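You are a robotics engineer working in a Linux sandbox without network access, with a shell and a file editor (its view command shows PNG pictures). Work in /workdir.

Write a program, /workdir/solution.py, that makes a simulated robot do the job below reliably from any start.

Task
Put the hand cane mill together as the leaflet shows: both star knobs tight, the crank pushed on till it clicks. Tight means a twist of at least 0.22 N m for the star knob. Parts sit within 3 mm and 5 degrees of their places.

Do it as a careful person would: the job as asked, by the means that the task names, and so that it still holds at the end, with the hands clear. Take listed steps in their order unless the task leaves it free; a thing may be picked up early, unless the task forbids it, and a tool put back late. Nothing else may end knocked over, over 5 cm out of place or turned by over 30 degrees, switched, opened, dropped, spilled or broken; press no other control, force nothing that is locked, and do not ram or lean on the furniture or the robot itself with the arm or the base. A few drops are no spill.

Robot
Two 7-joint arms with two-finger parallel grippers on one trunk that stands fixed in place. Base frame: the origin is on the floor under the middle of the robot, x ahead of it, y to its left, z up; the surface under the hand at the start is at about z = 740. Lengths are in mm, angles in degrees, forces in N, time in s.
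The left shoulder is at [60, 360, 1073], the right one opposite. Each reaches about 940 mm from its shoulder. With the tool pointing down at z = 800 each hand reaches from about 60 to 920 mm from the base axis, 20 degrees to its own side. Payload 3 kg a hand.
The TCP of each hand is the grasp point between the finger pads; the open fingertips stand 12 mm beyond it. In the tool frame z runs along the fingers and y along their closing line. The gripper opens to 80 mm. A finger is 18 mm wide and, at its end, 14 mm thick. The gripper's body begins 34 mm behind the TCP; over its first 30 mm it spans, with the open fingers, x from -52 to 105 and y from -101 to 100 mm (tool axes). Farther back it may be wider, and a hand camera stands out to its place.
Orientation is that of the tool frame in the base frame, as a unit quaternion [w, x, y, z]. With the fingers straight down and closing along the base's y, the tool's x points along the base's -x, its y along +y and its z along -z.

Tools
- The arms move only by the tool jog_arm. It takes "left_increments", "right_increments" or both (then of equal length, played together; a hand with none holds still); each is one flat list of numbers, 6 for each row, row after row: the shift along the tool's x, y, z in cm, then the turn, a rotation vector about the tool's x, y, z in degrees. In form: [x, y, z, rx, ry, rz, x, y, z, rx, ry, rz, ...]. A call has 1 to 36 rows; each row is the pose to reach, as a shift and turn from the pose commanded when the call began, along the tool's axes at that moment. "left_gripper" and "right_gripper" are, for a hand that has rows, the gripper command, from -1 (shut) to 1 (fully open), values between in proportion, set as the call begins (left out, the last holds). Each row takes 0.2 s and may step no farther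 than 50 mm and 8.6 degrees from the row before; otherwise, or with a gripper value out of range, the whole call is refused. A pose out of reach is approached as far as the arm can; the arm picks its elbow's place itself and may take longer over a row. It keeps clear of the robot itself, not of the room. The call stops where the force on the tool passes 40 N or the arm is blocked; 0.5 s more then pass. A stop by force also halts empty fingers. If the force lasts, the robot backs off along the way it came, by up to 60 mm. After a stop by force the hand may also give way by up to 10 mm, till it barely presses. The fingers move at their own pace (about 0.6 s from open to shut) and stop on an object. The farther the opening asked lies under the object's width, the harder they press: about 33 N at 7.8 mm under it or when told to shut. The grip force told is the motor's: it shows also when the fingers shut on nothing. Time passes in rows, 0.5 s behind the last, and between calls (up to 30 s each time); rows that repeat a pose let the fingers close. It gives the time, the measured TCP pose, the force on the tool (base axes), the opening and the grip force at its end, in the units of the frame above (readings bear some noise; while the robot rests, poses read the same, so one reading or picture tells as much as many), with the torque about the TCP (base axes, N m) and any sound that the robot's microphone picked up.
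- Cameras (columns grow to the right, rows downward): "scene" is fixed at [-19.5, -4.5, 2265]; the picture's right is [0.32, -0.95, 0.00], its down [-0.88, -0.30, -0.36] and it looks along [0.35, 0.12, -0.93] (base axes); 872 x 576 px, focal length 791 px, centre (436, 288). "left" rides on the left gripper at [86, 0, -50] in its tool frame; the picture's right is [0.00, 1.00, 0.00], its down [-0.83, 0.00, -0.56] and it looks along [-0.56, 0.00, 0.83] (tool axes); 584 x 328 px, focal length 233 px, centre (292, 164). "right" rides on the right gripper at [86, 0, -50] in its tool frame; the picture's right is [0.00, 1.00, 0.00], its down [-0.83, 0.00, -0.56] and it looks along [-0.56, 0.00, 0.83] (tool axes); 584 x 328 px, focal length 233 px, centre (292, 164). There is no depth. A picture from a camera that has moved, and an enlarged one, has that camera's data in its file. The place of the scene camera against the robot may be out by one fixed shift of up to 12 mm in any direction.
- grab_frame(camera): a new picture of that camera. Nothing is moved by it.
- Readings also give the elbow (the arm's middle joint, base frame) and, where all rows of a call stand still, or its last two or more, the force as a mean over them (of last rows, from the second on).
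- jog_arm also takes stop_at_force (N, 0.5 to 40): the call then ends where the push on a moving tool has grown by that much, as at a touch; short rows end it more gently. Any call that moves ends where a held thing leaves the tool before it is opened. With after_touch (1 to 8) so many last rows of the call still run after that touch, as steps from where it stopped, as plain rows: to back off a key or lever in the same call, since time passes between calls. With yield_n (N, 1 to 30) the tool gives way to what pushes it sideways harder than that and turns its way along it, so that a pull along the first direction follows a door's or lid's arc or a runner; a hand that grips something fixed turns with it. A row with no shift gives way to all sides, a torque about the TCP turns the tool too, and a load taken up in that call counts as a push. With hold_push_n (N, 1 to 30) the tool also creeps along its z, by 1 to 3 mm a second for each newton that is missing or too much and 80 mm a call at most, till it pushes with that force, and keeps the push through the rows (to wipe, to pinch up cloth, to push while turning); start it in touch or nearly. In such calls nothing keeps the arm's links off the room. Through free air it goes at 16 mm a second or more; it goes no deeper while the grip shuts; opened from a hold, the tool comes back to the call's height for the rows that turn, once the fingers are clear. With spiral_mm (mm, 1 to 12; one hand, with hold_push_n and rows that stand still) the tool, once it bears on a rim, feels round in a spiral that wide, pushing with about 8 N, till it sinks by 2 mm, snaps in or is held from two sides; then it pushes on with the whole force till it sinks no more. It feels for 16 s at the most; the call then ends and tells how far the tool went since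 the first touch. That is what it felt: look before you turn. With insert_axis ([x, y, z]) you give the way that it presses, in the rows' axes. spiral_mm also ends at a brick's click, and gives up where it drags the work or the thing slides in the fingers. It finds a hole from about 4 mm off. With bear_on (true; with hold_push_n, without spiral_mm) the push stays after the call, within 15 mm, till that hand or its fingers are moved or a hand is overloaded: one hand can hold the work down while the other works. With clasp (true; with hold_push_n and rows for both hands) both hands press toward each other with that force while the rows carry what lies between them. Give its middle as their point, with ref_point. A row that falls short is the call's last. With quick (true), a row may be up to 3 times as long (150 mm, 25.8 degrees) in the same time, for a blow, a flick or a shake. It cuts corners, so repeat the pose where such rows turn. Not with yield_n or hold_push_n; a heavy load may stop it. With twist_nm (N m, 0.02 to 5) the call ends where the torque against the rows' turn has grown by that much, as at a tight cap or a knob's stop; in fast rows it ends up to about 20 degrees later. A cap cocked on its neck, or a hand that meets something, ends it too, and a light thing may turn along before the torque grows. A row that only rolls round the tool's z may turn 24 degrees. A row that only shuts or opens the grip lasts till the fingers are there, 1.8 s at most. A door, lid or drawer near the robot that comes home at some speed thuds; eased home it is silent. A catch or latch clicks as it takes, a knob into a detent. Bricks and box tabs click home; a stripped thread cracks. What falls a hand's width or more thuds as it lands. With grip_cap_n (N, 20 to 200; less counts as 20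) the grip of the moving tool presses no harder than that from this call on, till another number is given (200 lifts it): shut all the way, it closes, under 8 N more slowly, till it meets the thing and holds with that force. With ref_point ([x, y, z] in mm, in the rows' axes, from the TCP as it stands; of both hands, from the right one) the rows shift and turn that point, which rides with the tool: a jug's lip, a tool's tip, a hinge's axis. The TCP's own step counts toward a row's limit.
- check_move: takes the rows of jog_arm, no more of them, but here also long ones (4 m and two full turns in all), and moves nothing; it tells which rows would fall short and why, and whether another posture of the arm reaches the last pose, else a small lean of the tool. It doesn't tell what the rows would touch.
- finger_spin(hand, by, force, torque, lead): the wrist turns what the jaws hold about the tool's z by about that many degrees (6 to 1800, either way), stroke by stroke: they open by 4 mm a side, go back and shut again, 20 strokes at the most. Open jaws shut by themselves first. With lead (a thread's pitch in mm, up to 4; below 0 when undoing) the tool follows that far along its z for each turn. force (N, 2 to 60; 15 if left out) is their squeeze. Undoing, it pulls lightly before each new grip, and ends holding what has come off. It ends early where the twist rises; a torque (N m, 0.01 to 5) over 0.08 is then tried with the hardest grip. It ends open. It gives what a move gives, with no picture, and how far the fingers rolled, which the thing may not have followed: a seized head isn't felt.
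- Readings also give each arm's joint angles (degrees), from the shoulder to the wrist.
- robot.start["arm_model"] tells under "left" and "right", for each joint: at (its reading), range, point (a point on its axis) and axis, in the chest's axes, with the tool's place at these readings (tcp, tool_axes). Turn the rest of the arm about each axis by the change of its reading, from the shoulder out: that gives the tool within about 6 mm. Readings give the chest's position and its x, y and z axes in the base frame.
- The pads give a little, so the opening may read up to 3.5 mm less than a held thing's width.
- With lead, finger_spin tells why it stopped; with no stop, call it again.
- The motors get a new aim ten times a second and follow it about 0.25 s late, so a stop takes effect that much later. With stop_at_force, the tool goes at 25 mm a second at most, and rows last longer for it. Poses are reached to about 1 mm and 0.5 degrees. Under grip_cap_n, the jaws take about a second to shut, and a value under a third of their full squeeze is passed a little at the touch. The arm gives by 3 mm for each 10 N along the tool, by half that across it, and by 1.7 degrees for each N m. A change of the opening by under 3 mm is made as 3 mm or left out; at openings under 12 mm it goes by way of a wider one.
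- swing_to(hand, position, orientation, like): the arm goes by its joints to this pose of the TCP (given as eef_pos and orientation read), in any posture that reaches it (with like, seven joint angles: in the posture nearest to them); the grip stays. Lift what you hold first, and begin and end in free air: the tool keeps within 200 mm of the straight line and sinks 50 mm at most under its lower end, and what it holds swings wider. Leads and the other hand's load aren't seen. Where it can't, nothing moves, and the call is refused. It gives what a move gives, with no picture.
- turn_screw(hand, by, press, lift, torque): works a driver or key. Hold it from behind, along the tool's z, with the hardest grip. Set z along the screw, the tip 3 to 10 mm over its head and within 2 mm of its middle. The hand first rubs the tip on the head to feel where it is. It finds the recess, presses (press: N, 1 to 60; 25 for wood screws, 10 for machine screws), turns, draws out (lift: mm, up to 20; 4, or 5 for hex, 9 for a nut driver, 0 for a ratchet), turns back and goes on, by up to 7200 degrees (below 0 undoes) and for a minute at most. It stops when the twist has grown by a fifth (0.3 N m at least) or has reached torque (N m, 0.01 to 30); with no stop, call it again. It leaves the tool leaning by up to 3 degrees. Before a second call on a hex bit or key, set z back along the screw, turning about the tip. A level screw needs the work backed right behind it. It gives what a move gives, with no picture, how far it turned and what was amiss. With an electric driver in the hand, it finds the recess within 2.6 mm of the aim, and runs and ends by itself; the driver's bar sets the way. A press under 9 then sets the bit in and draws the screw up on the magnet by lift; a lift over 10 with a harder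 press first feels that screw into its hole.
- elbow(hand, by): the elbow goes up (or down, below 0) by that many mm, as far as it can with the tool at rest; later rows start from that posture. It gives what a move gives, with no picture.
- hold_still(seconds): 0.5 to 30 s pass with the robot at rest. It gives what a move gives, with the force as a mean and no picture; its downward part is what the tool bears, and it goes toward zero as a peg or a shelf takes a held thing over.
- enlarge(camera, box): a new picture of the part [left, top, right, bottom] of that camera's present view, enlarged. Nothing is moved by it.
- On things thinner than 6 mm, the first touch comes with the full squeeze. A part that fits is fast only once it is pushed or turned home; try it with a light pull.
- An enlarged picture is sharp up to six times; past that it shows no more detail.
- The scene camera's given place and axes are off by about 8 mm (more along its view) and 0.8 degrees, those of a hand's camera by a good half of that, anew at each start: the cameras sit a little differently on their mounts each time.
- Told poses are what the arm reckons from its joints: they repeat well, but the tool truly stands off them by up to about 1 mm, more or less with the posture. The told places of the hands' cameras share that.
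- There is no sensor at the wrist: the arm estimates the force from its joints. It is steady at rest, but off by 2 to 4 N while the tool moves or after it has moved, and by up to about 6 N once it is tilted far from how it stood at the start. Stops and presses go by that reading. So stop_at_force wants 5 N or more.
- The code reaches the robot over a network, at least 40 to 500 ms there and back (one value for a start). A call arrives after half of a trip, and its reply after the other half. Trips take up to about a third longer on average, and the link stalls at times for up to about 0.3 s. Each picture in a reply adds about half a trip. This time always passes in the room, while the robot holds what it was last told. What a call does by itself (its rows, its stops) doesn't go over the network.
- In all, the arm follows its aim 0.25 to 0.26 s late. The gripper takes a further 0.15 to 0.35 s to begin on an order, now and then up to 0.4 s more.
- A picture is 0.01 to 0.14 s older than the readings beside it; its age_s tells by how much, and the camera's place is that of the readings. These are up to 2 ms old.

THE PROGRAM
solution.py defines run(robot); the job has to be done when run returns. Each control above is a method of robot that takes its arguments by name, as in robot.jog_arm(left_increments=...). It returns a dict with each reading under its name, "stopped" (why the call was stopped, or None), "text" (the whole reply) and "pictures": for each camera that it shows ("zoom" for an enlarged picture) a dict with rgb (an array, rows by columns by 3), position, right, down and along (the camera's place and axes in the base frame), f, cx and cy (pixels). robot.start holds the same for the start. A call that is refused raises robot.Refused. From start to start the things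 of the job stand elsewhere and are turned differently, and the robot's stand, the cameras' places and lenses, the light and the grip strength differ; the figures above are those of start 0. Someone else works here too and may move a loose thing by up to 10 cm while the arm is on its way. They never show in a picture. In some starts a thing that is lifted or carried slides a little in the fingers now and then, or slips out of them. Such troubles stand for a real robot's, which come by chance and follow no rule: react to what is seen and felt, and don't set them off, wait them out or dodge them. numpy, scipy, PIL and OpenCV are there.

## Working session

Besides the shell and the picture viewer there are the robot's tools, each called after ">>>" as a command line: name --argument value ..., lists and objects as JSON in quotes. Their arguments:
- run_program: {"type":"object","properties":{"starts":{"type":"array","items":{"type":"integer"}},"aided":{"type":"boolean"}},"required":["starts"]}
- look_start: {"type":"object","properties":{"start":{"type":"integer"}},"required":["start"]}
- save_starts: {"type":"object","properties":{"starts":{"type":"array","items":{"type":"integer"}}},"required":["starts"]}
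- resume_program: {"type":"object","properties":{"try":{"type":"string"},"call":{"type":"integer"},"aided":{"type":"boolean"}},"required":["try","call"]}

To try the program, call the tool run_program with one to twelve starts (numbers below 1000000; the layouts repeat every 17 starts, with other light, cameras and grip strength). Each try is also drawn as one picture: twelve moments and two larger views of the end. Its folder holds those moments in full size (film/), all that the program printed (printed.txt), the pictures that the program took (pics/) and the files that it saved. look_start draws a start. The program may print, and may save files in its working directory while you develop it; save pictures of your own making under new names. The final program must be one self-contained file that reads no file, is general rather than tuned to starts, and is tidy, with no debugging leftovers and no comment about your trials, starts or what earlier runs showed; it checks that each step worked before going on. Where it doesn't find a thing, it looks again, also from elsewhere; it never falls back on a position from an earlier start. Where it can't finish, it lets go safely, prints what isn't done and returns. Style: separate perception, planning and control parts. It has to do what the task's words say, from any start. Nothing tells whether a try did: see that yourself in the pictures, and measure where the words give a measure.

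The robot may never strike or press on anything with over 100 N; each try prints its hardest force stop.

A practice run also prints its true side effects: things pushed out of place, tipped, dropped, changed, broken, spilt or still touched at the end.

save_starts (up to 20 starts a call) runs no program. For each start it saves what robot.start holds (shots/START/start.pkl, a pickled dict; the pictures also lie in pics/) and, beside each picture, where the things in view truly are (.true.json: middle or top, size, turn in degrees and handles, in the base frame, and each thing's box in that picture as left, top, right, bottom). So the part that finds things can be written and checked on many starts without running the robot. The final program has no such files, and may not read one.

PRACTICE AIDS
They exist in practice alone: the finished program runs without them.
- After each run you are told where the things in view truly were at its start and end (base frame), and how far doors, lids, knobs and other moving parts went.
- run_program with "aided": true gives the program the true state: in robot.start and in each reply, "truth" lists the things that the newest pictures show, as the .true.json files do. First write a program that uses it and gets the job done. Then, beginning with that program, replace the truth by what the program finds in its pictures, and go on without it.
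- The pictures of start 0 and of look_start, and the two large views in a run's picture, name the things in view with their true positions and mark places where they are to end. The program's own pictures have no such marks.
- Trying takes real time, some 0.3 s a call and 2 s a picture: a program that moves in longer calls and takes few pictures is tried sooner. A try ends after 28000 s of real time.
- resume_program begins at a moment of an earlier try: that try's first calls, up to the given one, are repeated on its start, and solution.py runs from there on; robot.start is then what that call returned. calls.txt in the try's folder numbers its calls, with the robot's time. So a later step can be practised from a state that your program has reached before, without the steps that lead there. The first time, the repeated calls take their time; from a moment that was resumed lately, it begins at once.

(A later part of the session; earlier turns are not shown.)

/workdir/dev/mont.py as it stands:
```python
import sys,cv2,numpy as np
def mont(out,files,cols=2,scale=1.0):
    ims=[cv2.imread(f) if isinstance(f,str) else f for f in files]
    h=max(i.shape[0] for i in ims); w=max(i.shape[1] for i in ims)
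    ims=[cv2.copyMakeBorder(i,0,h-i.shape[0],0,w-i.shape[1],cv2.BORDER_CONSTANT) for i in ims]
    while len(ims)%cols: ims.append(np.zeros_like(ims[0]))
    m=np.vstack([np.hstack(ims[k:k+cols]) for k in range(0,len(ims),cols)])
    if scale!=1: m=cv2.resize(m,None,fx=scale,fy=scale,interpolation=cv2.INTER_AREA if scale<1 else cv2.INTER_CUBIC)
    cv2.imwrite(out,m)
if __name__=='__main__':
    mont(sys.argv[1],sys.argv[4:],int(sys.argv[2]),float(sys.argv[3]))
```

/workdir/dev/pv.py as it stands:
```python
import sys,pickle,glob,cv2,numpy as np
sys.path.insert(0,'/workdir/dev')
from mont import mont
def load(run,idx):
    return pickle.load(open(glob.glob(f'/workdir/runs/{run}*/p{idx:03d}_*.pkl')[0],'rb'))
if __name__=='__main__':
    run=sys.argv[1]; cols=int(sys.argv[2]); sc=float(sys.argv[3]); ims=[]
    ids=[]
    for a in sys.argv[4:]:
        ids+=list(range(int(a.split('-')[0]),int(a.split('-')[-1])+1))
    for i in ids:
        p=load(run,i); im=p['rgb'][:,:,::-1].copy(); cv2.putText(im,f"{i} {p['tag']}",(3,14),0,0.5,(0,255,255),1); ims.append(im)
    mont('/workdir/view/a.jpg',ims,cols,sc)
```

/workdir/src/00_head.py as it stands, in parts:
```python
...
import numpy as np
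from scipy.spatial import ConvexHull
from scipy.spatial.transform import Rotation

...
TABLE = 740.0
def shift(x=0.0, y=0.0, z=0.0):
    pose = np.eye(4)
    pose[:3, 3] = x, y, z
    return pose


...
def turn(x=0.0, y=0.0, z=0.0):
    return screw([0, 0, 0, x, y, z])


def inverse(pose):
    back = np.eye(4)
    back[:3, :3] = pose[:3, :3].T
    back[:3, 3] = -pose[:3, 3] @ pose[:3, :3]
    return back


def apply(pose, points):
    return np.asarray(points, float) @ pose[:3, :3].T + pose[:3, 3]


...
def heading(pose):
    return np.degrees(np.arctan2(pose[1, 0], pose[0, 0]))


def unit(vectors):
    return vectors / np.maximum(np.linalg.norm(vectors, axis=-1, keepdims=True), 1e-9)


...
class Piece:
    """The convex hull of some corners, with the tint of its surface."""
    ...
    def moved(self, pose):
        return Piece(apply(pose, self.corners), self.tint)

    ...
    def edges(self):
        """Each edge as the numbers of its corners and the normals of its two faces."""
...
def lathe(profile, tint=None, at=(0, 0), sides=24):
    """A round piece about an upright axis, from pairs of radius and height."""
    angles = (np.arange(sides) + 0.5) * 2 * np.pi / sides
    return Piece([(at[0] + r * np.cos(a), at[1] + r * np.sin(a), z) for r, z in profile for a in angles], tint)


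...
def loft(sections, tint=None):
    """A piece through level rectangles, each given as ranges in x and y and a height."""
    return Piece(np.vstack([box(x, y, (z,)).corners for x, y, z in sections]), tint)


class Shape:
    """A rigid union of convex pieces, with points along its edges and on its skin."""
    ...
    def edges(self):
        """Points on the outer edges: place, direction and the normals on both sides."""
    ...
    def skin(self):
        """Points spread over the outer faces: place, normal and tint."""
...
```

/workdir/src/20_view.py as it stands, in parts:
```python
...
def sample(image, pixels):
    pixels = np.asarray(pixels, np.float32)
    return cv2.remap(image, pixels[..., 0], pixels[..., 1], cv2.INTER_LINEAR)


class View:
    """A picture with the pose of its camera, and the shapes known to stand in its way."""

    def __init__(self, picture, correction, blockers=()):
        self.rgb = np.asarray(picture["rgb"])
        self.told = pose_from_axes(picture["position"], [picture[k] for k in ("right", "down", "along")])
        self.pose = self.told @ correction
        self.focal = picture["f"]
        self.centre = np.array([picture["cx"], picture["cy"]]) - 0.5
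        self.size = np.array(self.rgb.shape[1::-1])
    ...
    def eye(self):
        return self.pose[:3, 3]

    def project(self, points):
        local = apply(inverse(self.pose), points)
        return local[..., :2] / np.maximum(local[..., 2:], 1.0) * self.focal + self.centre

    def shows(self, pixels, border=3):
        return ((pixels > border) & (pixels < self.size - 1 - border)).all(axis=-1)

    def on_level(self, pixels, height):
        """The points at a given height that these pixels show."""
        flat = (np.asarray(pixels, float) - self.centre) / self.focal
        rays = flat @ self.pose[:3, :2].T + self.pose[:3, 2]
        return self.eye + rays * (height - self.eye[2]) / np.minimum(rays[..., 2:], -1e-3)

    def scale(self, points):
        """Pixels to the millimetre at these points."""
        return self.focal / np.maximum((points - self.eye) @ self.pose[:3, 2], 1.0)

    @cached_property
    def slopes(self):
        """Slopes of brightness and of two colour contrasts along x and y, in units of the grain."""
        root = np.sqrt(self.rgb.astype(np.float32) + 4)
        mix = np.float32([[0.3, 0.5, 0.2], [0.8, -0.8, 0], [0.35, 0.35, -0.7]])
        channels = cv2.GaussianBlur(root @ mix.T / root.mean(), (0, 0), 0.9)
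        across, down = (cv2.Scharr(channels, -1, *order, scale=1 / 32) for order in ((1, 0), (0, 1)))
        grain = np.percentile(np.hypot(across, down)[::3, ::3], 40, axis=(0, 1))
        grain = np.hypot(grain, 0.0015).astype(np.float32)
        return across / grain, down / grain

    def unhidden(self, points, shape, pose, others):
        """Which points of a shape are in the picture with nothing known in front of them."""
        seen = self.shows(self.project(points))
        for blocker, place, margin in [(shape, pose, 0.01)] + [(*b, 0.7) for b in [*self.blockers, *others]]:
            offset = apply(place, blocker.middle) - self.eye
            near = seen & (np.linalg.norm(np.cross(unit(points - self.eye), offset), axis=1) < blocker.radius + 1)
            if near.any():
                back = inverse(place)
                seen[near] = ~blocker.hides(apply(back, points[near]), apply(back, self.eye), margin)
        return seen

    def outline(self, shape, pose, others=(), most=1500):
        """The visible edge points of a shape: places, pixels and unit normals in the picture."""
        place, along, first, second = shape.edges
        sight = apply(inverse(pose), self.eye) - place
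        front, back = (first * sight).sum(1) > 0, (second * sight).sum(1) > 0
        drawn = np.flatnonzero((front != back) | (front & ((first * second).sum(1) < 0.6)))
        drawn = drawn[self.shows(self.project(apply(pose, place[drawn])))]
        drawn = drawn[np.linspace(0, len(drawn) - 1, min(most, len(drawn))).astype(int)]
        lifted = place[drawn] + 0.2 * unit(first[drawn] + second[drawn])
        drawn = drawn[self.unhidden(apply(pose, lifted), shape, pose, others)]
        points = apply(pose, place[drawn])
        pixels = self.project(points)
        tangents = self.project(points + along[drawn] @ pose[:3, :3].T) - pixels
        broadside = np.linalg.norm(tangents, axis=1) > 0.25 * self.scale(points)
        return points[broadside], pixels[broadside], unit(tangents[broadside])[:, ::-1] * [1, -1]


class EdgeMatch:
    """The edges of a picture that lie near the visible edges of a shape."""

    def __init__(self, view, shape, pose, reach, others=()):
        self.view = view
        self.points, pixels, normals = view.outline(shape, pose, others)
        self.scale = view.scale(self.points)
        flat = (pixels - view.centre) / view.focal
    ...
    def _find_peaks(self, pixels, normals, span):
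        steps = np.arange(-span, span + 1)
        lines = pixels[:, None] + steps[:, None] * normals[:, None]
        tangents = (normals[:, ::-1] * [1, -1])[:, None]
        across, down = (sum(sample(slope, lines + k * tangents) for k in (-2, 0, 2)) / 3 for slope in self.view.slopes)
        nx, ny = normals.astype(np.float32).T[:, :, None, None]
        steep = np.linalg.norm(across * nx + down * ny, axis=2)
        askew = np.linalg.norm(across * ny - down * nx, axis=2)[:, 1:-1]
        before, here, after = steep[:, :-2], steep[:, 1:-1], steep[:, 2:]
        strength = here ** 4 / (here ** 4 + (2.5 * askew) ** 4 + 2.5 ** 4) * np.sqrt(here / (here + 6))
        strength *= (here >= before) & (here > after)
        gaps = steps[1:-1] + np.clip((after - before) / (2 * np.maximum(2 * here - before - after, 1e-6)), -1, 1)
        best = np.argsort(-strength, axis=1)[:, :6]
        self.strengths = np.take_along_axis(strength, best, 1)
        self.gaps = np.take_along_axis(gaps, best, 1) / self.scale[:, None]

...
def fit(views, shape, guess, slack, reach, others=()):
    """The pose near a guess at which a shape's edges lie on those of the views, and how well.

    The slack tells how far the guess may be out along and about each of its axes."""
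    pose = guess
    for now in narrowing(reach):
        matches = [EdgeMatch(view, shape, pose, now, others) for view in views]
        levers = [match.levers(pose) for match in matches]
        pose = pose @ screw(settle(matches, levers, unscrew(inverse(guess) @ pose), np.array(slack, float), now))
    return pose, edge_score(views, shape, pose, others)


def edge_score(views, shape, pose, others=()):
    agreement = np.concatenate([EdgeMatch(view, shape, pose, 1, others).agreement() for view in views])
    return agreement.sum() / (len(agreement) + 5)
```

View /workdir/view/a.jpg

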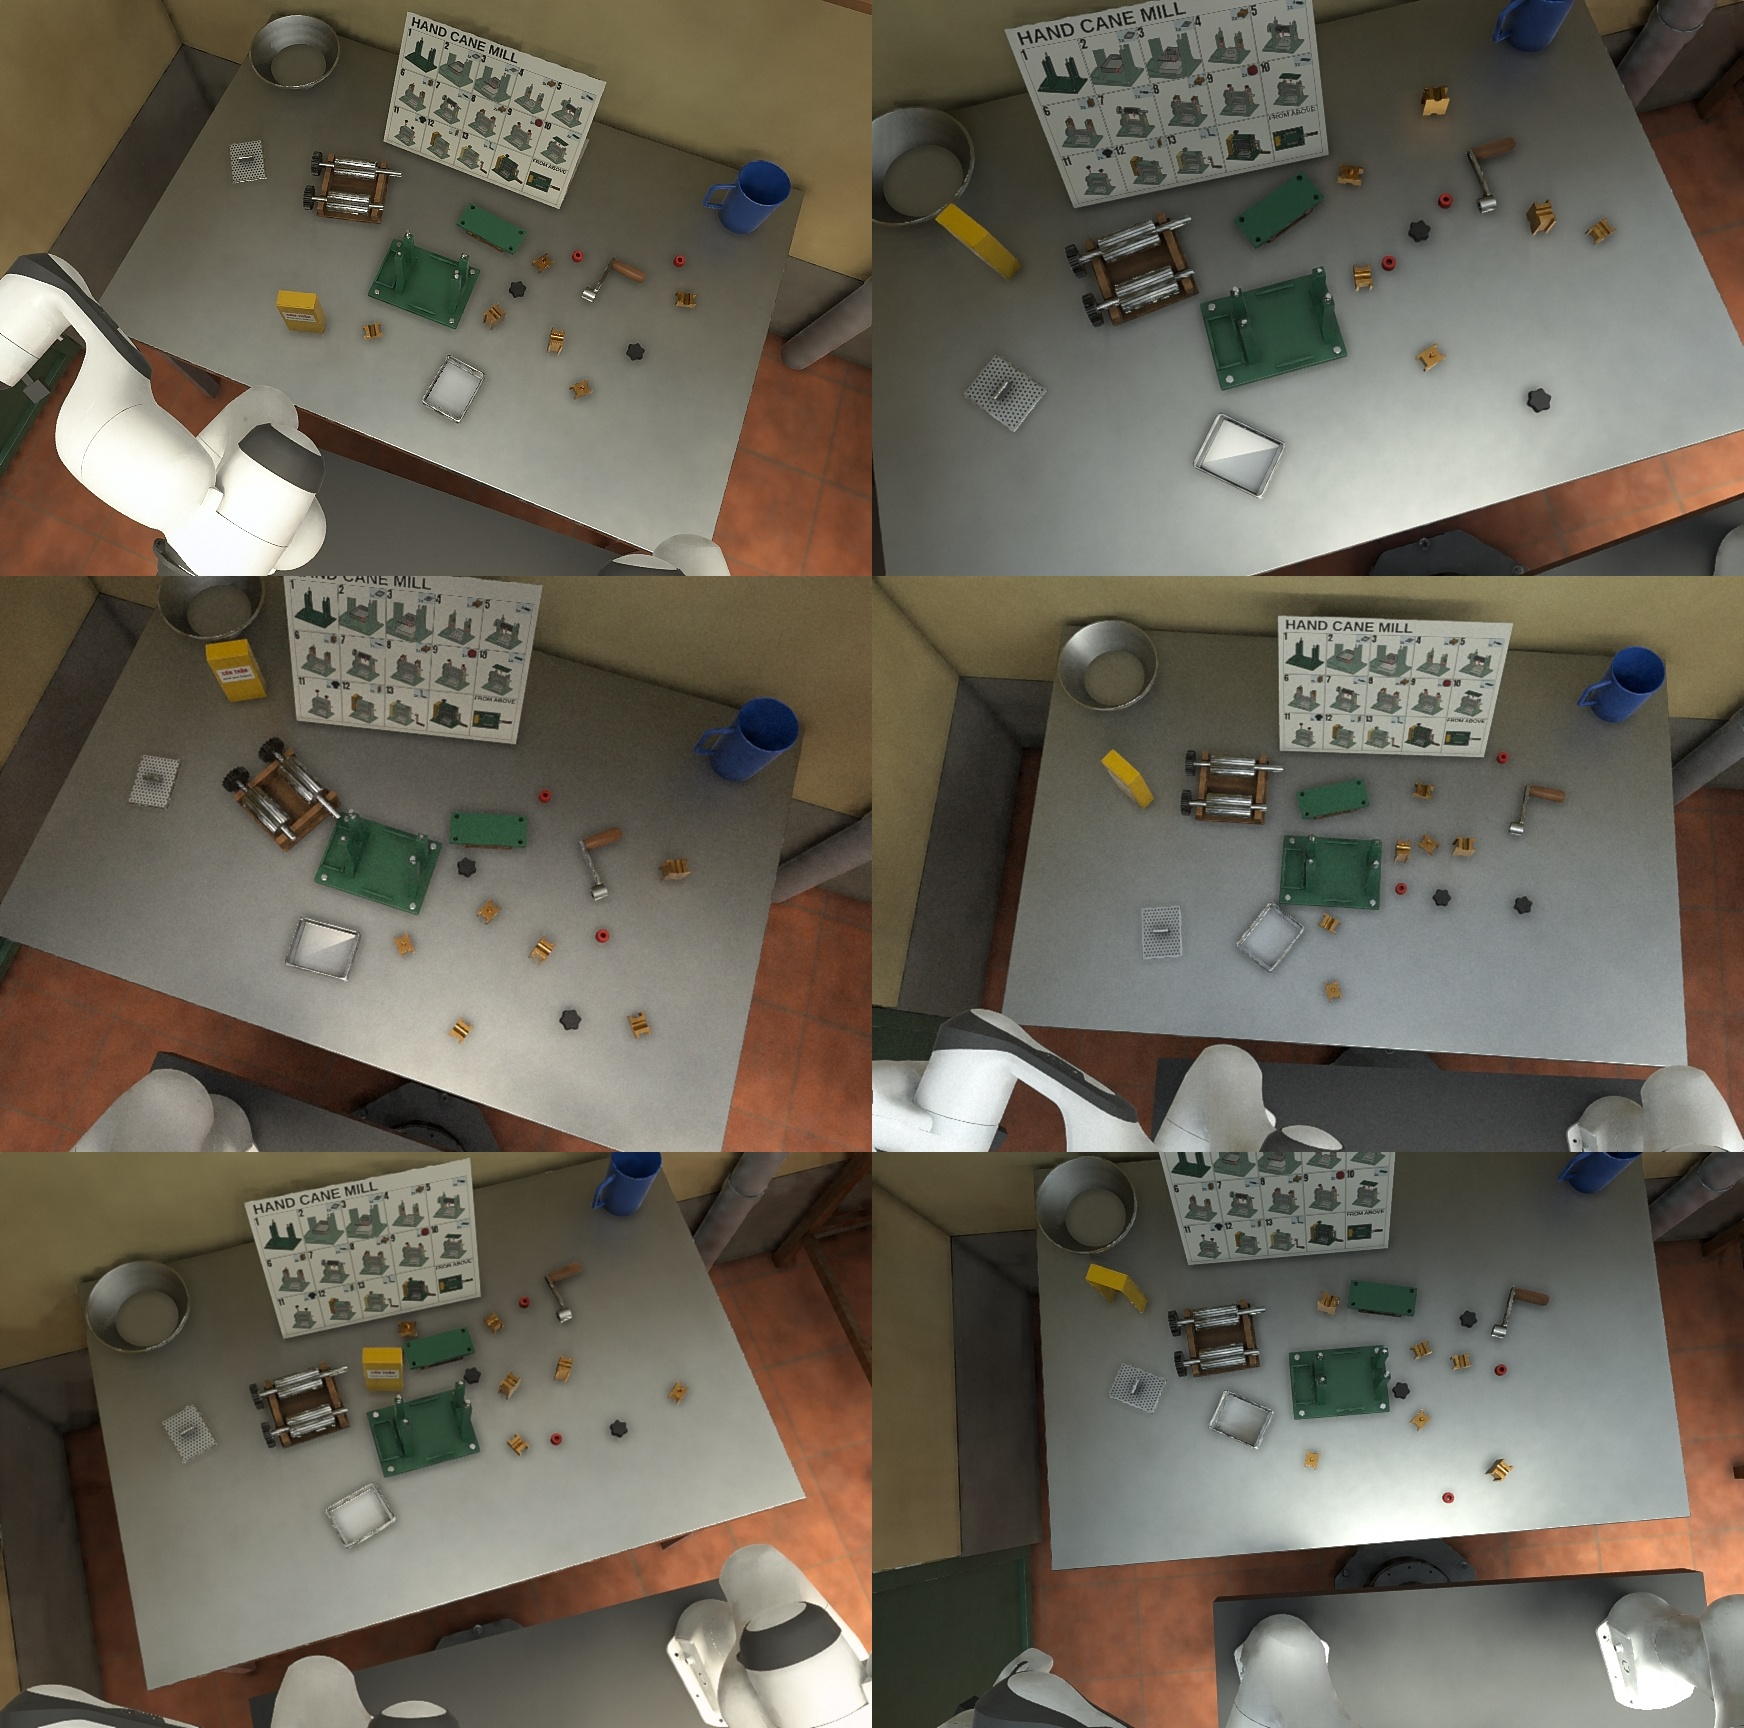

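```bash
cd /workdir && cat > src/10_shapes.py <<'E'


# The mill's axes: the origin is on the table midway between the uprights, y runs
# along the rollers towards the gears and z is up.
SIDES = (-1, 1)
UPRIGHT = 58.5
STUD = 21.35
POST_TOP = 155.0
STUD_TOP = 179.5
LONG_SHAFT = 100.0


def frame_shape():
    pieces = [box(70.3, (-80.2, 117.8), (0, 6.3), "green")]
    for side in SIDES:
        thick, thin = (side * UPRIGHT + np.array([-half, half]) for half in (7.85, 6.3))
        pieces.append(loft([(46, thick, 6.3), (28.8, thick, 51.8)], "green"))
        for post in SIDES:
            wide, narrow = (post * np.array([inner, 28.8]) for inner in (13.9, 15.55))
            top, tip = (STUD_TOP, 3.0) if post == side else (164.4, 2.5)
            pieces += [loft([(wide, thick, 51.8), (wide, thick, 150.9), (narrow, thin, POST_TOP)], "green"),
                       lathe([(3.8, POST_TOP), (3.8, top - 2), (tip, top)], at=(post * STUD, side * UPRIGHT), sides=16),
                       lathe([(5.2, 6.3), (5.2, 11.9)], at=(post * 58.5, 17.2 + side * 83.7), sides=12)]
        pieces += [box((side * 57.05, side * 61.4), 29.9, (6.3, 15), "green"),
                   box((side * 37.3, side * 41.2), (72.25, 115.7), (6.3, 16), "green"),
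                   box(41.2, (94 + side * 17.15, 94 + side * 21.7), (6.3, 16), "green")]
    return Shape(pieces, 2.5)


def pan_shape():
    outer = np.array([(43, 50), (41.5, 53.5), (38, 55), (-38, 55), (-41.5, 53.5), (-43, 50)])
    outer = np.vstack([outer, -outer])
    rims = (outer, outer * [0.942, 0.955])
    walls = [Piece([(*rim[k - j], z) for rim in rims for j in (0, 1) for z in (0, 24)]) for k in range(len(outer))]
    ledges = [box(40, (side * 46, side * 52.5), (2, 13)) for side in SIDES]
    return Shape([box(41, 53, (0, 2)), *walls, *ledges], 2.5)


def block_shape(height, top_groove, bottom_groove, pin=False):
    angles = np.linspace(0, np.pi, 7)
    across, deep = 6.5 * np.cos(angles), 6.5 * np.sin(angles)
    pieces = [Piece([(12.5 * end, across[j], z) for end in SIDES for j in (k, k + 1)
                     for z in (deep[j] * bottom_groove, height - deep[j] * top_groove)], "brass") for k in range(6)]
    for side in SIDES:
        pieces.append(box(12.5, (side * 6.5, side * 13), (0, height), "brass"))
        pieces += [box((end * 8.75, end * 12.5), (side * 13, side * 19), (0, height), "brass") for end in SIDES]
    if pin:
        pieces.append(lathe([(4, height), (4, 28), (2.7, 30)], "brass", sides=16))
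    return Shape(pieces, 1.2)


def roller_shape(shaft):
    pieces = [rod(21.8, -44, 44), rod(5.8, 44, 80.2), rod(25.5, 80.2, 93.5, "black"),
              lathe([(5.8, -44), (5.8, 2 - shaft), (4.8, -shaft)])]
    return Shape([piece.moved(turn(x=-90)) for piece in pieces], 2.0)


def bridge_shape():
    hole_rims = [rod(4.7, 9, 10.15, at=(i * UPRIGHT, j * STUD)) for i in SIDES for j in SIDES]
    return Shape([box(69, 29, (0, 10), "green"), *hole_rims], 2.0)


def knob_shape():
    outline = [(0, 0), (12.5, 7.2), (16.4, 3.7), (18, 1.4)]
    levels = [(0.88, 13), (1, 16.6), (1, 24.6), (0.86, 28)]
    lobe = Piece([(x * size, y * size * side, z) for x, y in outline for side in SIDES for size, z in levels], "black")
    return Shape([rod(9.1, 0, 13, "black"), *[lobe.moved(turn(z=30 + 60 * k)) for k in range(6)]], 1.2)


def cover_shape():
    walls = [box(16, (side * 34, side * 36), (0, 143), "yellow") for side in SIDES]
    return Shape([box((-16, -14), 36, (0, 143), "yellow"), box(16, 36, (141, 143), "yellow"), *walls], 2.5)


def crank_shape():
    pieces = [rod(12, 0, 24), box((0, 97.5), 7.7, (17, 24)),
              lathe([(8, 24), (11.4, 32), (11.4, 88), (9, 94.5)], "wood", at=(88.5, 0))]
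    return Shape([piece.moved(turn(x=90)) for piece in pieces])


def rack_shape():
    cheeks = [box(62, (side * 52.4, side * 64.1), (4, 37.5), "wood") for side in SIDES]
    return Shape([box(68, 69.7, (0, 4), "wood"), *cheeks], 3.0)


@dataclass(frozen=True, eq=False)
class Kind:
    """A sort of thing: how many there are, the turn after which it looks the same, and its height as laid out."""
    name: str
    shape: Shape
    tint: str
    count: int = 1
    period: float = 180.0
    level: float = 0.0


ROUND = 1.0
FRAME = Kind("frame", frame_shape(), "green", period=360)
PAN = Kind("juice pan", pan_shape(), "steel")
SIEVE = Kind("pulp sieve", Shape([box(38.2, 50.2, (0, 2.8)), box(17, 2.4, (2.8, 20.7))], 2.0), "steel")
LOW_BLOCK = Kind("low bearing block", block_shape(17.8, True, False), "brass", 2)
TALL_BLOCK = Kind("tall bearing block", block_shape(49, True, True), "brass", 2)
PINNED_BLOCK = Kind("pinned bearing block", block_shape(17.8, False, True, pin=True), "brass", 2)
SHORT_ROLLER = Kind("short roller", roller_shape(74), "black", period=360, level=35.8)
LONG_ROLLER = Kind("long roller", roller_shape(LONG_SHAFT), "black", period=360, level=35.8)
BUFFER = Kind("rubber buffer", Shape([lathe([(9.6, 0), (11, 2), (11, 14), (9.6, 16)], "red")], 1.0), "red", 2, ROUND)
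BRIDGE = Kind("bridge plate", bridge_shape(), "green", level=14)
KNOB = Kind("star knob", knob_shape(), "black", 2, 60)
COVER = Kind("gear cover", cover_shape(), "yellow", period=360)
CRANK = Kind("crank", crank_shape(), "wood", period=360, level=12)
RACK = Kind("roller rack", rack_shape(), "wood")
LEAFLET = Kind("leaflet", Shape([box((0, 300), 216, (-2, 0), "paper").moved(turn(y=-60))], 5.0), "paper", period=360)
JUG = Kind("jug", Shape([rod(56, 0, 150, "blue")], 4.0), "blue", period=ROUND)
BOWL = Kind("bowl", Shape([lathe([(65, 0), (108, 80)])], 5.0), "steel", period=ROUND)


@dataclass(eq=False)
class Thing:
    kind: Kind
    pose: np.ndarray
    score: float = 0.0

    @property
    def solid(self):
        return self.kind.shape, self.pose

    @property
    def middle(self):
        return apply(self.pose, self.kind.shape.middle)


def finger_pieces(opening):
    pieces = []
    for side in SIDES:
        def span(inner, outer):
            return side * (opening / 2 + np.array([inner, outer]))
        pieces += [loft([(8.8, layer, -5.2), (8.8, layer, 9.5), (6.5, layer, 12)]) for layer in (span(0, 9.5), span(9.5, 14.5))]
        pieces += [loft([(9, span(7.9, 15.5), -5.2), (10.5, span(18, 26), -23)]), box(10.5, span(12, 26), (-34, -23))]
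    return pieces


HAND_BODY = [loft([(20, 100, -34), (29, 100, -60), (29, 100, -107)]), box((73, 106), 12, (-83, -50)),
             loft([((20, 40), 5, -98), ((20, 30), 5, -90), ((74, 84), 5, -70)]), box((-52, -29), 16, (-80, -45)),
             lathe([(45, -107), (45, -260)], sides=12), box(30, (-88, 100), (-146, -107))]


@lru_cache(maxsize=None)
def hand_shape(opening):
    """The hand in the tool's axes."""
    return Shape(finger_pieces(opening) + HAND_BODY, 3.0)
E
cat > dev/lib.py <<'E'
import sys,glob,pickle,json,time,os; sys.path.insert(0,'/workdir/dev')
from pv import load; from mont import mont
for f in sorted(glob.glob('/workdir/src/*.py')): exec(compile(open(f).read(),f,'exec'))
np.set_printoptions(suppress=True,precision=2,linewidth=170)
def draw(view,items,z=1,col=(255,0,255)):
    im=cv2.resize(view.rgb[:,:,::-1],None,fx=z,fy=z,interpolation=cv2.INTER_CUBIC)
    im=np.clip(im*max(1,100/im.mean()),0,255).astype(np.uint8)
    for shape,pose in items:
        for u,v in (view.outline(shape,pose,most=4000)[1]+.5)*z: im[int(v),int(u)]=col
    return im
def scene_pics(s):
    return [pickle.load(open(f,'rb')) for f in sorted(glob.glob(f'/workdir/runs/007_start{s}/p0*.pkl'))]
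def truth(s): return json.load(open(f'/workdir/shots/{s}/pics/000_scene.true.json'))['things']
E
python3 - <<'E'
import sys; sys.path.insert(0,'/workdir/dev')
from lib import *
P=scene_pics(0)
for p in P[:7]: print(p['tag'],p['rgb'].shape,p['f'],p['cx'],p['cy'],p['truth'] is None)
print([t['name'] for t in truth(0)])
for k in [FRAME,PAN,KNOB,TALL_BLOCK,LONG_ROLLER,LEAFLET]:
    t=time.time(); print(k.name,len(k.shape.planes),len(k.shape.edges[0]),len(k.shape.skin[0]),len(k.shape.cloud),time.time()-t)
E
cat dev/e4.py; ls runs/007_start0
```

```text
all (576, 872, 3) 791.3 436.0 288.0 False
tile (576, 872, 3) 2373.8 1308.0 864.0 False
tile (576, 872, 3) 2373.8 727.0 864.0 False
tile (576, 872, 3) 2373.8 145.0 864.0 False
tile (576, 872, 3) 2373.8 -436.0 864.0 False
tile (576, 872, 3) 2373.8 1308.0 480.0 False
tile (576, 872, 3) 2373.8 727.0 480.0 False
['juice pan', 'pulp sieve', 'low bearing block', 'tall bearing block', 'pinned bearing block', 'rubber buffer', 'low bearing block', 'tall bearing block', 'pinned bearing block', 'rubber buffer', 'short roller', 'long roller', 'bridge plate', 'gear cover', 'star knob', 'star knob']
frame 282 2652 4406 6140 0.04104804992675781
juice pan 90 698 1428 1897 0.010396718978881836
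star knob 140 984 644 1376 0.008835077285766602
tall bearing block 72 696 1588 2032 0.014376163482666016
long roller 128 2664 1517 3065 0.01288461685180664
leaflet 6 588 2622 2924 0.002511262893676758
def run(robot):
    import io,contextlib
    with contextlib.redirect_stdout(io.StringIO()): x=run2(robot)
    print(x.st['left_joint angles'],x.st['right_joint angles'])
def run2(robot):
    x=X(robot)
    swing(x,'left',T([100,690,1130],rot('z',60)@DOWN))
    swing(x,'right',T([100,-690,1130],rot('z',-60)@DOWN))
    x.pic('scene','all')
    for j in range(4):
        for i in range(4):
            x.pic('scene','tile',[194*i,128*j,194*i+290,128*j+192])
    return x
calls.txt
film
film.png
p000_all.pkl
p001_tile.pkl
p002_tile.pkl
p003_tile.pkl
p004_tile.pkl
p005_tile.pkl
p006_tile.pkl
p007_tile.pkl
p008_tile.pkl
p009_tile.pkl
p010_tile.pkl
p011_tile.pkl
p012_tile.pkl
p013_tile.pkl
p014_tile.pkl
p015_tile.pkl
p016_tile.pkl
pics
printed.txt
solution.py
```

```bash
cd /workdir && cat > dev/c1.py <<'E'
from lib import *
plot=np.full((700,1500,3),255,np.uint8)
cols={'block':(0,140,255),'buffer':(0,0,255),'bridge':(0,160,0),'cover':(0,220,220),'knob':(0,0,0),'roller':(255,0,200),'pan':(255,150,0)}
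for s in range(12):
    im=scene_pics(s)[0]['rgb'].astype(np.float32); im=cv2.GaussianBlur(im,(0,0),.7)+6
    L=im.mean(2); bg=cv2.medianBlur(L.clip(0,255).astype(np.uint8),101).astype(float)
    for t in truth(s):
        k=[c for c in cols if c in t['name']]
        if not k or 'box' not in t: continue
        l,tp,r,b=t['box']; px=im[tp:b,l:r].reshape(-1,3); g=bg[tp:b,l:r].ravel(); i=np.random.permutation(len(px))[:400]; px=px[i]; g=g[i]
        A=np.log(px[:,0]/px[:,1]); B=np.log(px[:,1]/px[:,2]); C=np.log(px.mean(1)/g)
        for a,b,c in zip(A,B,C):
            cv2.circle(plot,(int(300+a*250),int(620-b*300)),0,cols[k[0]],-1)
            cv2.circle(plot,(int(1000+(a+b)*200),int(200-c*250)),0,cols[k[0]],-1)
for v in np.arange(-1,2.1,.25):
    cv2.putText(plot,'%.2f'%v,(int(285+v*250),690),0,.35,0); cv2.putText(plot,'%.2f'%v,(5,int(623-v*300)),0,.35,0)
    cv2.putText(plot,'%.2f'%v,(int(985+v*200),670),0,.35,0); cv2.putText(plot,'%.2f'%-v,(1450,int(203+v*250)),0,.35,0)
cv2.imwrite('view/a.png',plot)
E
python3 dev/c1.py
```

```text
(no output)
```

View /workdir/view/a.png

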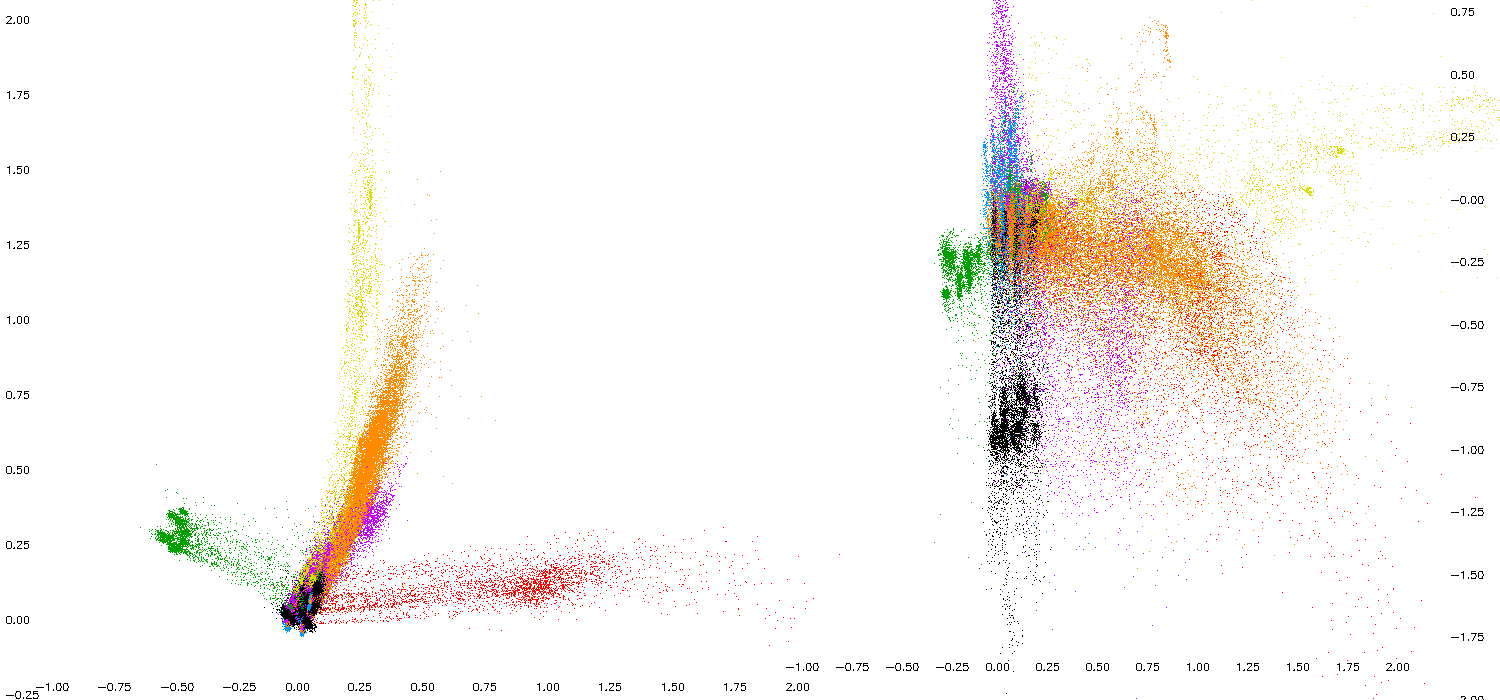

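```bash
cd /workdir && python3 - <<'E'
import re
s=open('src/10_shapes.py').read()
s=s.replace('pan_shape(), "steel")','pan_shape(), None)').replace('2.0), "steel")','2.0), None)').replace('5.0), "steel", period','5.0), None, period')
s=s.replace('(-2, 0), "paper").moved(turn(y=-60))], 5.0), "paper",','(-2, 0)).moved(turn(y=-60))], 5.0), None,')
s=s.replace('''    level: float = 0.0

''','''    level: float = 0.0

    @cached_property
    def patch(self):
        """The middle and the radius of the part that has the tint."""
        places, _, tints = self.shape.skin
        places = places[tints == (self.tint or "")]
        return places.mean(0), 1.2 * np.sqrt(places.var(0).sum())

''')
open('src/10_shapes.py','w').write(s)
s=open('src/20_view.py').read()
s=s.replace('''class View:
''','''def ramp(values, low, high):
    return np.clip((values - low) / (high - low), 0, 1)


def edge_strength(steep, askew=0.0):
    """From 0 for the grain of a picture to 1 for a strong edge that runs the expected way."""
    return steep ** 4 / (steep ** 4 + (2.5 * askew) ** 4 + 2.5 ** 4) * np.sqrt(steep / (steep + 6))


def thinned(indices, most):
    return indices[np.linspace(0, len(indices) - 1, min(most, len(indices))).astype(int)]


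# Each tint from a pixel's redness, yellowness and darkness.
TINTS = {
    "green": lambda r, y, d: ramp(-r, 0.12, 0.28) * ramp(y, -0.1, 0.05),
    "blue": lambda r, y, d: ramp(-y, 0.25, 0.5),
    "red": lambda r, y, d: ramp(r - 1.5 * y, 0.25, 0.45),
    "yellow": lambda r, y, d: ramp(y - 2 * r, 0.2, 0.45) * ramp(r, 0.08, 0.18),
    "brass": lambda r, y, d: ramp(r, 0.1, 0.2) * ramp(y, 0.2, 0.35) * ramp(y - r, 0, 0.15),
    "wood": lambda r, y, d: ramp(r, 0.12, 0.22) * ramp(y, 0.12, 0.22) * ramp(abs(y - r), 0.35, 0.15),
    "black": lambda r, y, d: ramp(d, 0.3, 0.55) * ramp(abs(r) + abs(y), 0.5, 0.3),
}
BEARINGS = 8


class View:
''')
s=s.replace('''    def unhidden(self,''','''    @cached_property
    def hues(self):
        rgb = cv2.GaussianBlur(self.rgb.astype(np.float32), (0, 0), 1.0)
        red, green, blue = cv2.split(np.log(rgb + np.median(rgb[::4, ::4]) / 18 + 0.5))
        coarse = cv2.resize(green, None, fx=1 / 16, fy=1 / 16, interpolation=cv2.INTER_AREA)
        around = np.maximum(median_filter(coarse, 9), np.median(coarse) - 0.15)
        return red - green, green - blue, cv2.resize(around, tuple(self.size)) - green

    def tinted(self, tint):
        return TINTS[tint](*self.hues)

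    @cached_property
    def bearings(self):
        """For each direction, a picture of the edges that run that way, from 0 to 255."""
        across, down = self.slopes
        xx, yy, xy = (cv2.blur(np.einsum("ijk,ijk->ij", a, b), (3, 3))
                      for a, b in ((across, across), (down, down), (across, down)))
        clear = np.hypot(xx - yy, 2 * xy) + 1e-6
        strength = 255 * edge_strength(np.sqrt(clear)) / clear ** 2
        angles = np.arange(BEARINGS, dtype=np.float32) * np.float32(2 * np.pi / BEARINGS)
        return [(strength * np.maximum((xx - yy) * np.cos(a) + 2 * xy * np.sin(a), 0) ** 2).astype(np.uint8) for a in angles]

    def silhouette(self, solids, tint=...):
        """The pixels that these shapes cover, or only those that show a given tint."""
        mask = np.zeros(self.size[::-1], np.uint8)
        pieces = [(apply(pose, piece.corners), piece.tint) for shape, pose in solids for piece in shape.pieces]
        for corners, own in sorted(pieces, key=lambda piece: -np.linalg.norm(piece[0].mean(0) - self.eye)):
            if ((corners - self.eye) @ self.pose[:3, 2]).min() > 5:
                hull = cv2.convexHull(np.round(self.project(corners) * 8).astype(np.int32))
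                cv2.fillConvexPoly(mask, hull, int(tint in (..., own)), shift=3)
        return mask

    def unhidden(self,''')
s=s.replace('''        drawn = drawn[self.shows(self.project(apply(pose, place[drawn])))]
        drawn = drawn[np.linspace(0, len(drawn) - 1, min(most, len(drawn))).astype(int)]
''','''        drawn = thinned(drawn[self.shows(self.project(apply(pose, place[drawn])))], most)
''')
s=s.replace('''        strength = here ** 4 / (here ** 4 + (2.5 * askew) ** 4 + 2.5 ** 4) * np.sqrt(here / (here + 6))
        strength *= (here >= before) & (here > after)
''','''        strength = edge_strength(here, askew) * ((here >= before) & (here > after))
''')
s=s.replace('''unit(tangents[broadside])[:, ::-1] * [1, -1]
''','''unit(tangents[broadside])[:, ::-1] * [1, -1]

    def face(self, shape, pose, tint, others=(), most=40):
        """Visible points of a shape's skin that have a tint."""
        places, normals, tints = shape.skin
        facing = (normals * unit(apply(inverse(pose), self.eye) - places)).sum(1) > 0.3
        chosen = thinned(np.flatnonzero(facing & (tints == tint)), most)
        points = apply(pose, places[chosen] + 0.2 * normals[chosen])
        return points[self.unhidden(points, shape, pose, others)]
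''')
open('src/20_view.py','w').write(s)
s=open('src/00_head.py').read()
s=s.replace('from scipy.spatial import ConvexHull\n','from scipy.ndimage import median_filter\nfrom scipy.optimize import linear_sum_assignment\nfrom scipy.spatial import ConvexHull\n')
open('src/00_head.py','w').write(s)
E
cat > src/30_search.py <<'E'


def grown(mask, pixels):
    side = 2 * int(round(pixels)) + 1
    return cv2.dilate(mask, np.ones((side, side), np.uint8))


def tint_score(view, kind, pose, others=()):
    """The share of a thing's picture that has its tint, less the share of its surroundings that has."""
    free = view.silhouette([*view.blockers, *others]) == 0
    whole, inside = (view.silhouette([(kind.shape, pose)], tint) for tint in (..., kind.tint))
    margin = min(2 + 4 * view.scale(pose[:3, 3]), 20)
    tinted = view.tinted(kind.tint)
    inner, outer = tinted[free & (inside > 0)], tinted[free & (grown(inside, margin) > grown(whole, 1))]
    return inner.sum() / (len(inner) + 5) - outer.sum() / (len(outer) + 5)


def likeness(views, kind, pose, others=()):
    """How well the views agree with a thing at a pose, from 0 to 1."""
    score = edge_score(views, kind.shape, pose, others)
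    if kind.tint:
        score *= ramp(np.mean([tint_score(view, kind, pose, others) for view in views]), -0.3, 0.9)
    return score


def blobs(view, kind, others, allowed, most):
    """Points where the picture has a patch of a kind's size and tint, or of edges, that nothing known explains."""
    middle, radius = kind.patch
    height = TABLE + kind.level + middle[2]
    sign = view.tinted(kind.tint) if kind.tint else np.max(view.bearings, axis=0) / np.float32(100)
    sign = sign * (grown(view.silhouette([*view.blockers, *others]), 3) == 0)
    step = max(radius / 6, 3)
    ground = np.stack(np.meshgrid(np.arange(150, 1250, step), np.arange(-900, 1000, step), height, indexing="ij"), -1)[:, :, 0]
    flat = sample(cv2.GaussianBlur(sign, (0, 0), np.clip(view.scale(ground).min() * step / 2, 0.5, 4)), view.project(ground))
    contrast = cv2.GaussianBlur(flat, (0, 0), 0.6 * radius / step) - cv2.GaussianBlur(flat, (0, 0), 1.5 * radius / step)
    peaks = (contrast == grown(contrast, radius / step / 1.5)) & (contrast > 0.04) & allowed(ground)
    return ground[peaks][np.argsort(-contrast[peaks])[:most]]


def sweep(view, kind, poses, radius, step, others=(), most=3):
    """The likeliest few of some poses, each tried at all level shifts within a radius."""
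    across = np.arange(-(radius // step), radius // step + 1) * step
    shifts = np.array([(x, y, 0) for x in across for y in across if np.hypot(x, y) <= radius])
    blur = np.clip(step * view.scale(poses[0][:3, 3]), 1, 16)
    bearings = np.array([cv2.GaussianBlur(grown(edges, blur / 2), (0, 0), blur / 2) for edges in view.bearings])
    tinted = view.tinted(kind.tint) if kind.tint else None

    def cells(points):
        pixels = np.clip(np.round(view.project(points + shifts[:, None])).astype(int), 0, view.size - 1)
        return pixels[..., 1], pixels[..., 0]

    tried = []
    for pose in poses:
        points, _, normals = view.outline(kind.shape, pose, others, 160)
        bearing = np.round(np.arctan2(normals[:, 1], normals[:, 0]) / np.pi * BEARINGS).astype(int) % BEARINGS
        scores = bearings[(bearing, *cells(points))].sum(1) / 255 / (len(points) + 5)
        if kind.tint:
            face = view.face(kind.shape, pose, kind.tint, others)
            scores += 0.4 * tinted[cells(face)].sum(1) / (len(face) + 1)
        tried += [(scores[k], shift(*shifts[k]) @ pose) for k in np.argsort(-scores)[:3]]
    best = []
    for _, pose in sorted(tried, key=lambda entry: -entry[0]):
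        if len(best) < most and all(displacement(kind.shape, pose, other) > 2.5 * step for other in best):
            best.append(pose)
    return best


def displacement(shape, first, second):
    """How far the corner that moves most goes between two poses."""
    return np.linalg.norm(apply(first, shape.corners) - apply(second, shape.corners), axis=1).max()


def search(view, kind, spot, radius, others=()):
    """The best match for a thing of a kind that stands, turned any way, with its tinted part near a spot."""
    middle = kind.patch[0] * [1, 1, 0]
    step = max(kind.shape.radius / 18, 1.5 / view.scale(spot), 1.5)
    farthest = np.linalg.norm((kind.shape.corners - middle)[:, :2], axis=1).max()
    turns = np.linspace(0, kind.period, int(np.ceil(np.radians(kind.period) * farthest / step / 1.5)), endpoint=False)
    poses = [shift(*spot[:2], TABLE + kind.level) @ turn(z=angle) @ shift(*-middle) for angle in turns]
    fitted = [fit([view], kind.shape, guess, standing_slack(kind, 3 * step), 2 * step, others)
              for guess in sweep(view, kind, poses, radius, step, others)]
    return max((Thing(kind, pose, likeness([view], kind, pose, others)) for pose in fitted), key=lambda thing: thing.score)


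def standing_slack(kind, level, upright=0.2):
    return [level, level, upright, upright, upright, 0.01 if kind.period == ROUND else 10]


def survey(overview, close_up, wanted, known, allowed):
    """Finds things of the wanted kinds, which may look alike, each at a spot of its own."""
    others = [thing.solid for thing in known]
    kinds = list(dict.fromkeys(wanted))
    table = []
    for spot in blobs(overview, wanted[0], others, allowed, len(wanted) + 4):
        view = close_up(spot, 2 * max(kind.shape.radius for kind in kinds))
        found = {kind: search(view, kind, view.on_level(view.project(spot), TABLE + kind.level + kind.patch[0][2]),
                              6 + 0.4 * kind.patch[1], others) for kind in kinds}
        row = [found[kind] for kind in wanted]
        if all(np.linalg.norm(row[0].middle - earlier[0].middle) > 22 for earlier in table):
            table.append(row)
        if sum(max(thing.score for thing in row) > CLEAR_MATCH for row in table) >= len(wanted):
            break
    if not table:
        return []
    pairs = linear_sum_assignment([[thing.score for thing in row] for row in table], maximize=True)
    return [table[i][j] for i, j in zip(*pairs) if table[i][j].score > FAIR_MATCH]


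FAIR_MATCH, CLEAR_MATCH = 0.1, 0.9
E
python3 - <<'E'
s=open('/workdir/src/20_view.py').read()
s=s.replace("    return pose, edge_score(views, shape, pose, others)\n","    return pose\n").replace("lie on those of the views, and how well.","lie on those of the views.")
open('/workdir/src/20_view.py','w').write(s)
E
cat > dev/s1.py <<'E'
from lib import *
def fake_scene(s):
    P=scene_pics(s); big=np.zeros((1728,2620,3),np.uint8)
    for p in P[1:]:
        x,y=int(1308-p['cx']),int(864-p['cy']); big[y:y+576,x:x+872]=p['rgb']
    ov=View(P[0],np.eye(4))
    def close_up(spot,radius):
        if radius*ov.scale(spot)*3>400: return ov
        u,v=(ov.project(spot)+.5)*3; x=int(np.clip(u-436,0,2616-872)); y=int(np.clip(v-288,0,1728-576))
        return View({**P[1],'rgb':big[y:y+576,x:x+872],'cx':1308-x,'cy':864-y},np.eye(4))
    return ov,close_up
if __name__=='__main__':
  ims=[]
  for s in map(int,sys.argv[1:]):
    ov,cu=fake_scene(s); known=[]; T=truth(s); t0=time.time()
    for fam in [[FRAME],[COVER],[BRIDGE],[LEAFLET],[JUG],[LONG_ROLLER,SHORT_ROLLER],[RACK],[CRANK],[BUFFER],[KNOB],[PINNED_BLOCK,LOW_BLOCK,TALL_BLOCK],[SIEVE],[PAN],[BOWL]]:
        t=time.time()
        f=survey(ov,cu,[k for k in fam for _ in range(k.count)],known,lambda g:np.ones(g.shape[:-1],bool)); known+=f
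        for th in f:
            c=[x for x in T if x['name']==th.kind.name]; e=''
            if c:
                x=min(c,key=lambda x:np.linalg.norm(x['centre']-th.middle)); p=th.kind.period; e=f"{(th.middle-x['centre']).round(0)} {(heading(th.pose)-x['yaw']+p/2)%p-p/2:.0f}"
            print(s,th.kind.name,'%.2f'%th.score,th.pose[:2,3].round(),round(heading(th.pose)),'|',e,'%.1fs'%(time.time()-t))
    ims.append(draw(ov,[t.solid for t in known],1))
  mont('view/a.jpg',ims,2)
E
python3 dev/s1.py 0 7
```

```text
0 frame 0.47 [546. 193.] -4 |  0.9s
0 gear cover 0.44 [388. 407.] 12 | [ -1. -11.   0.] -1 0.2s
0 bridge plate 0.65 [703. 114.] 78 | [ -6. -13.   0.] -0 0.6s
0 leaflet 0.75 [823. 206.] -5 |  0.6s
0 jug 0.10 [ 912. -371.] 0 |  0.1s
0 short roller 0.14 [126. 848.] -106 | [-523.  405.   -0.] -117 3.5s
0 crank 0.62 [ 630. -107.] -12 |  1.6s
0 rubber buffer 0.73 [ 761. -278.] 0 | [ -9. -11.  -0.] -0 0.3s
0 rubber buffer 0.71 [704. -74.] 0 | [ -7. -11.  -0.] -0 0.3s
0 star knob 0.64 [ 535. -235.] 27 | [-7. -9. -0.] -0 0.7s
0 star knob 0.62 [588.  24.] 27 | [ -6. -11.  -0.] -1 0.7s
0 low bearing block 0.63 [ 681. -308.] 11 | [ -9. -10.  -0.] 0 5.8s
0 tall bearing block 0.50 [515.  52.] 60 | [ -5. -10.   0.] 1 5.8s
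0 pinned bearing block 0.51 [665. -10.] 52 | [ -7. -12.  -0.] 0 5.8s
0 tall bearing block 0.57 [505. -79.] 97 | [-6. -9.  0.] -1 5.8s
0 low bearing block 0.61 [413. 275.] 31 | [ -3. -11.  -0.] -1 5.8s
0 pinned bearing block 0.46 [ 430. -154.] 40 | [-7. -9. -0.] -0 5.8s
0 pulp sieve 0.62 [699. 675.] 119 | [  0. -16.   0.] -0 0.8s
0 juice pan 0.39 [693. 434.] 11 | [338. 342.   0.] -69 1.0s
0 bowl 0.30 [966. 655.] 0 |  0.4s
7 frame 0.42 [576.  67.] 2 |  0.7s
7 gear cover 0.61 [696. 136.] -14 | [-2. 16.  0.] -0 0.3s
7 bridge plate 0.66 [737.  14.] 92 | [-2. 17.  0.] -0 0.4s
7 leaflet 0.71 [841. 101.] -1 |  0.6s
7 jug 0.14 [1004. -465.] 0 |  0.1s
7 short roller 0.16 [ 69. 477.] -90 | [-560.  187.   -0.] -96 3.6s
7 long roller 0.11 [ 971. -562.] 134 | [ 250. -845.   -0.] 128 3.6s
7 roller rack 0.20 [155. 580.] 92 |  1.1s
7 crank 0.39 [633. 264.] 96 |  1.7s
7 rubber buffer 0.71 [ 798. -186.] 0 | [-5. 18. -0.] 0 0.1s
7 rubber buffer 0.67 [ 495. -164.] 0 | [-3. 19. -0.] 0 0.1s
7 star knob 0.64 [ 483. -287.] 25 | [-4. 20. -0.] -1 0.7s
7 star knob 0.56 [661. -36.] -2 | [-3. 17. -0.] -1 0.7s
7 pinned bearing block 0.60 [799.  65.] 168 | [-1. 16. -0.] -0 5.7s
7 low bearing block 0.62 [ 769. -111.] 111 | [-4. 17. -0.] -1 5.7s
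7 tall bearing block 0.70 [ 629. -217.] 61 | [-5. 19.  0.] -0 5.7s
7 tall bearing block 0.51 [ 622. -102.] 38 | [-3. 18.  0.] 0 5.7s
7 low bearing block 0.52 [503. -88.] 117 | [-2. 18. -0.] -1 5.7s
7 pinned bearing block 0.52 [ 530. -429.] 41 | [-5. 23. -0.] -1 5.7s
7 pulp sieve 0.57 [687. 537.] 109 | [ 2. 17.  0.] -0 0.8s
7 juice pan 0.60 [440. 243.] 17 | [ 1. 17.  0.] -0 1.1s
7 bowl 0.22 [955. 589.] 0 |  0.4s
```

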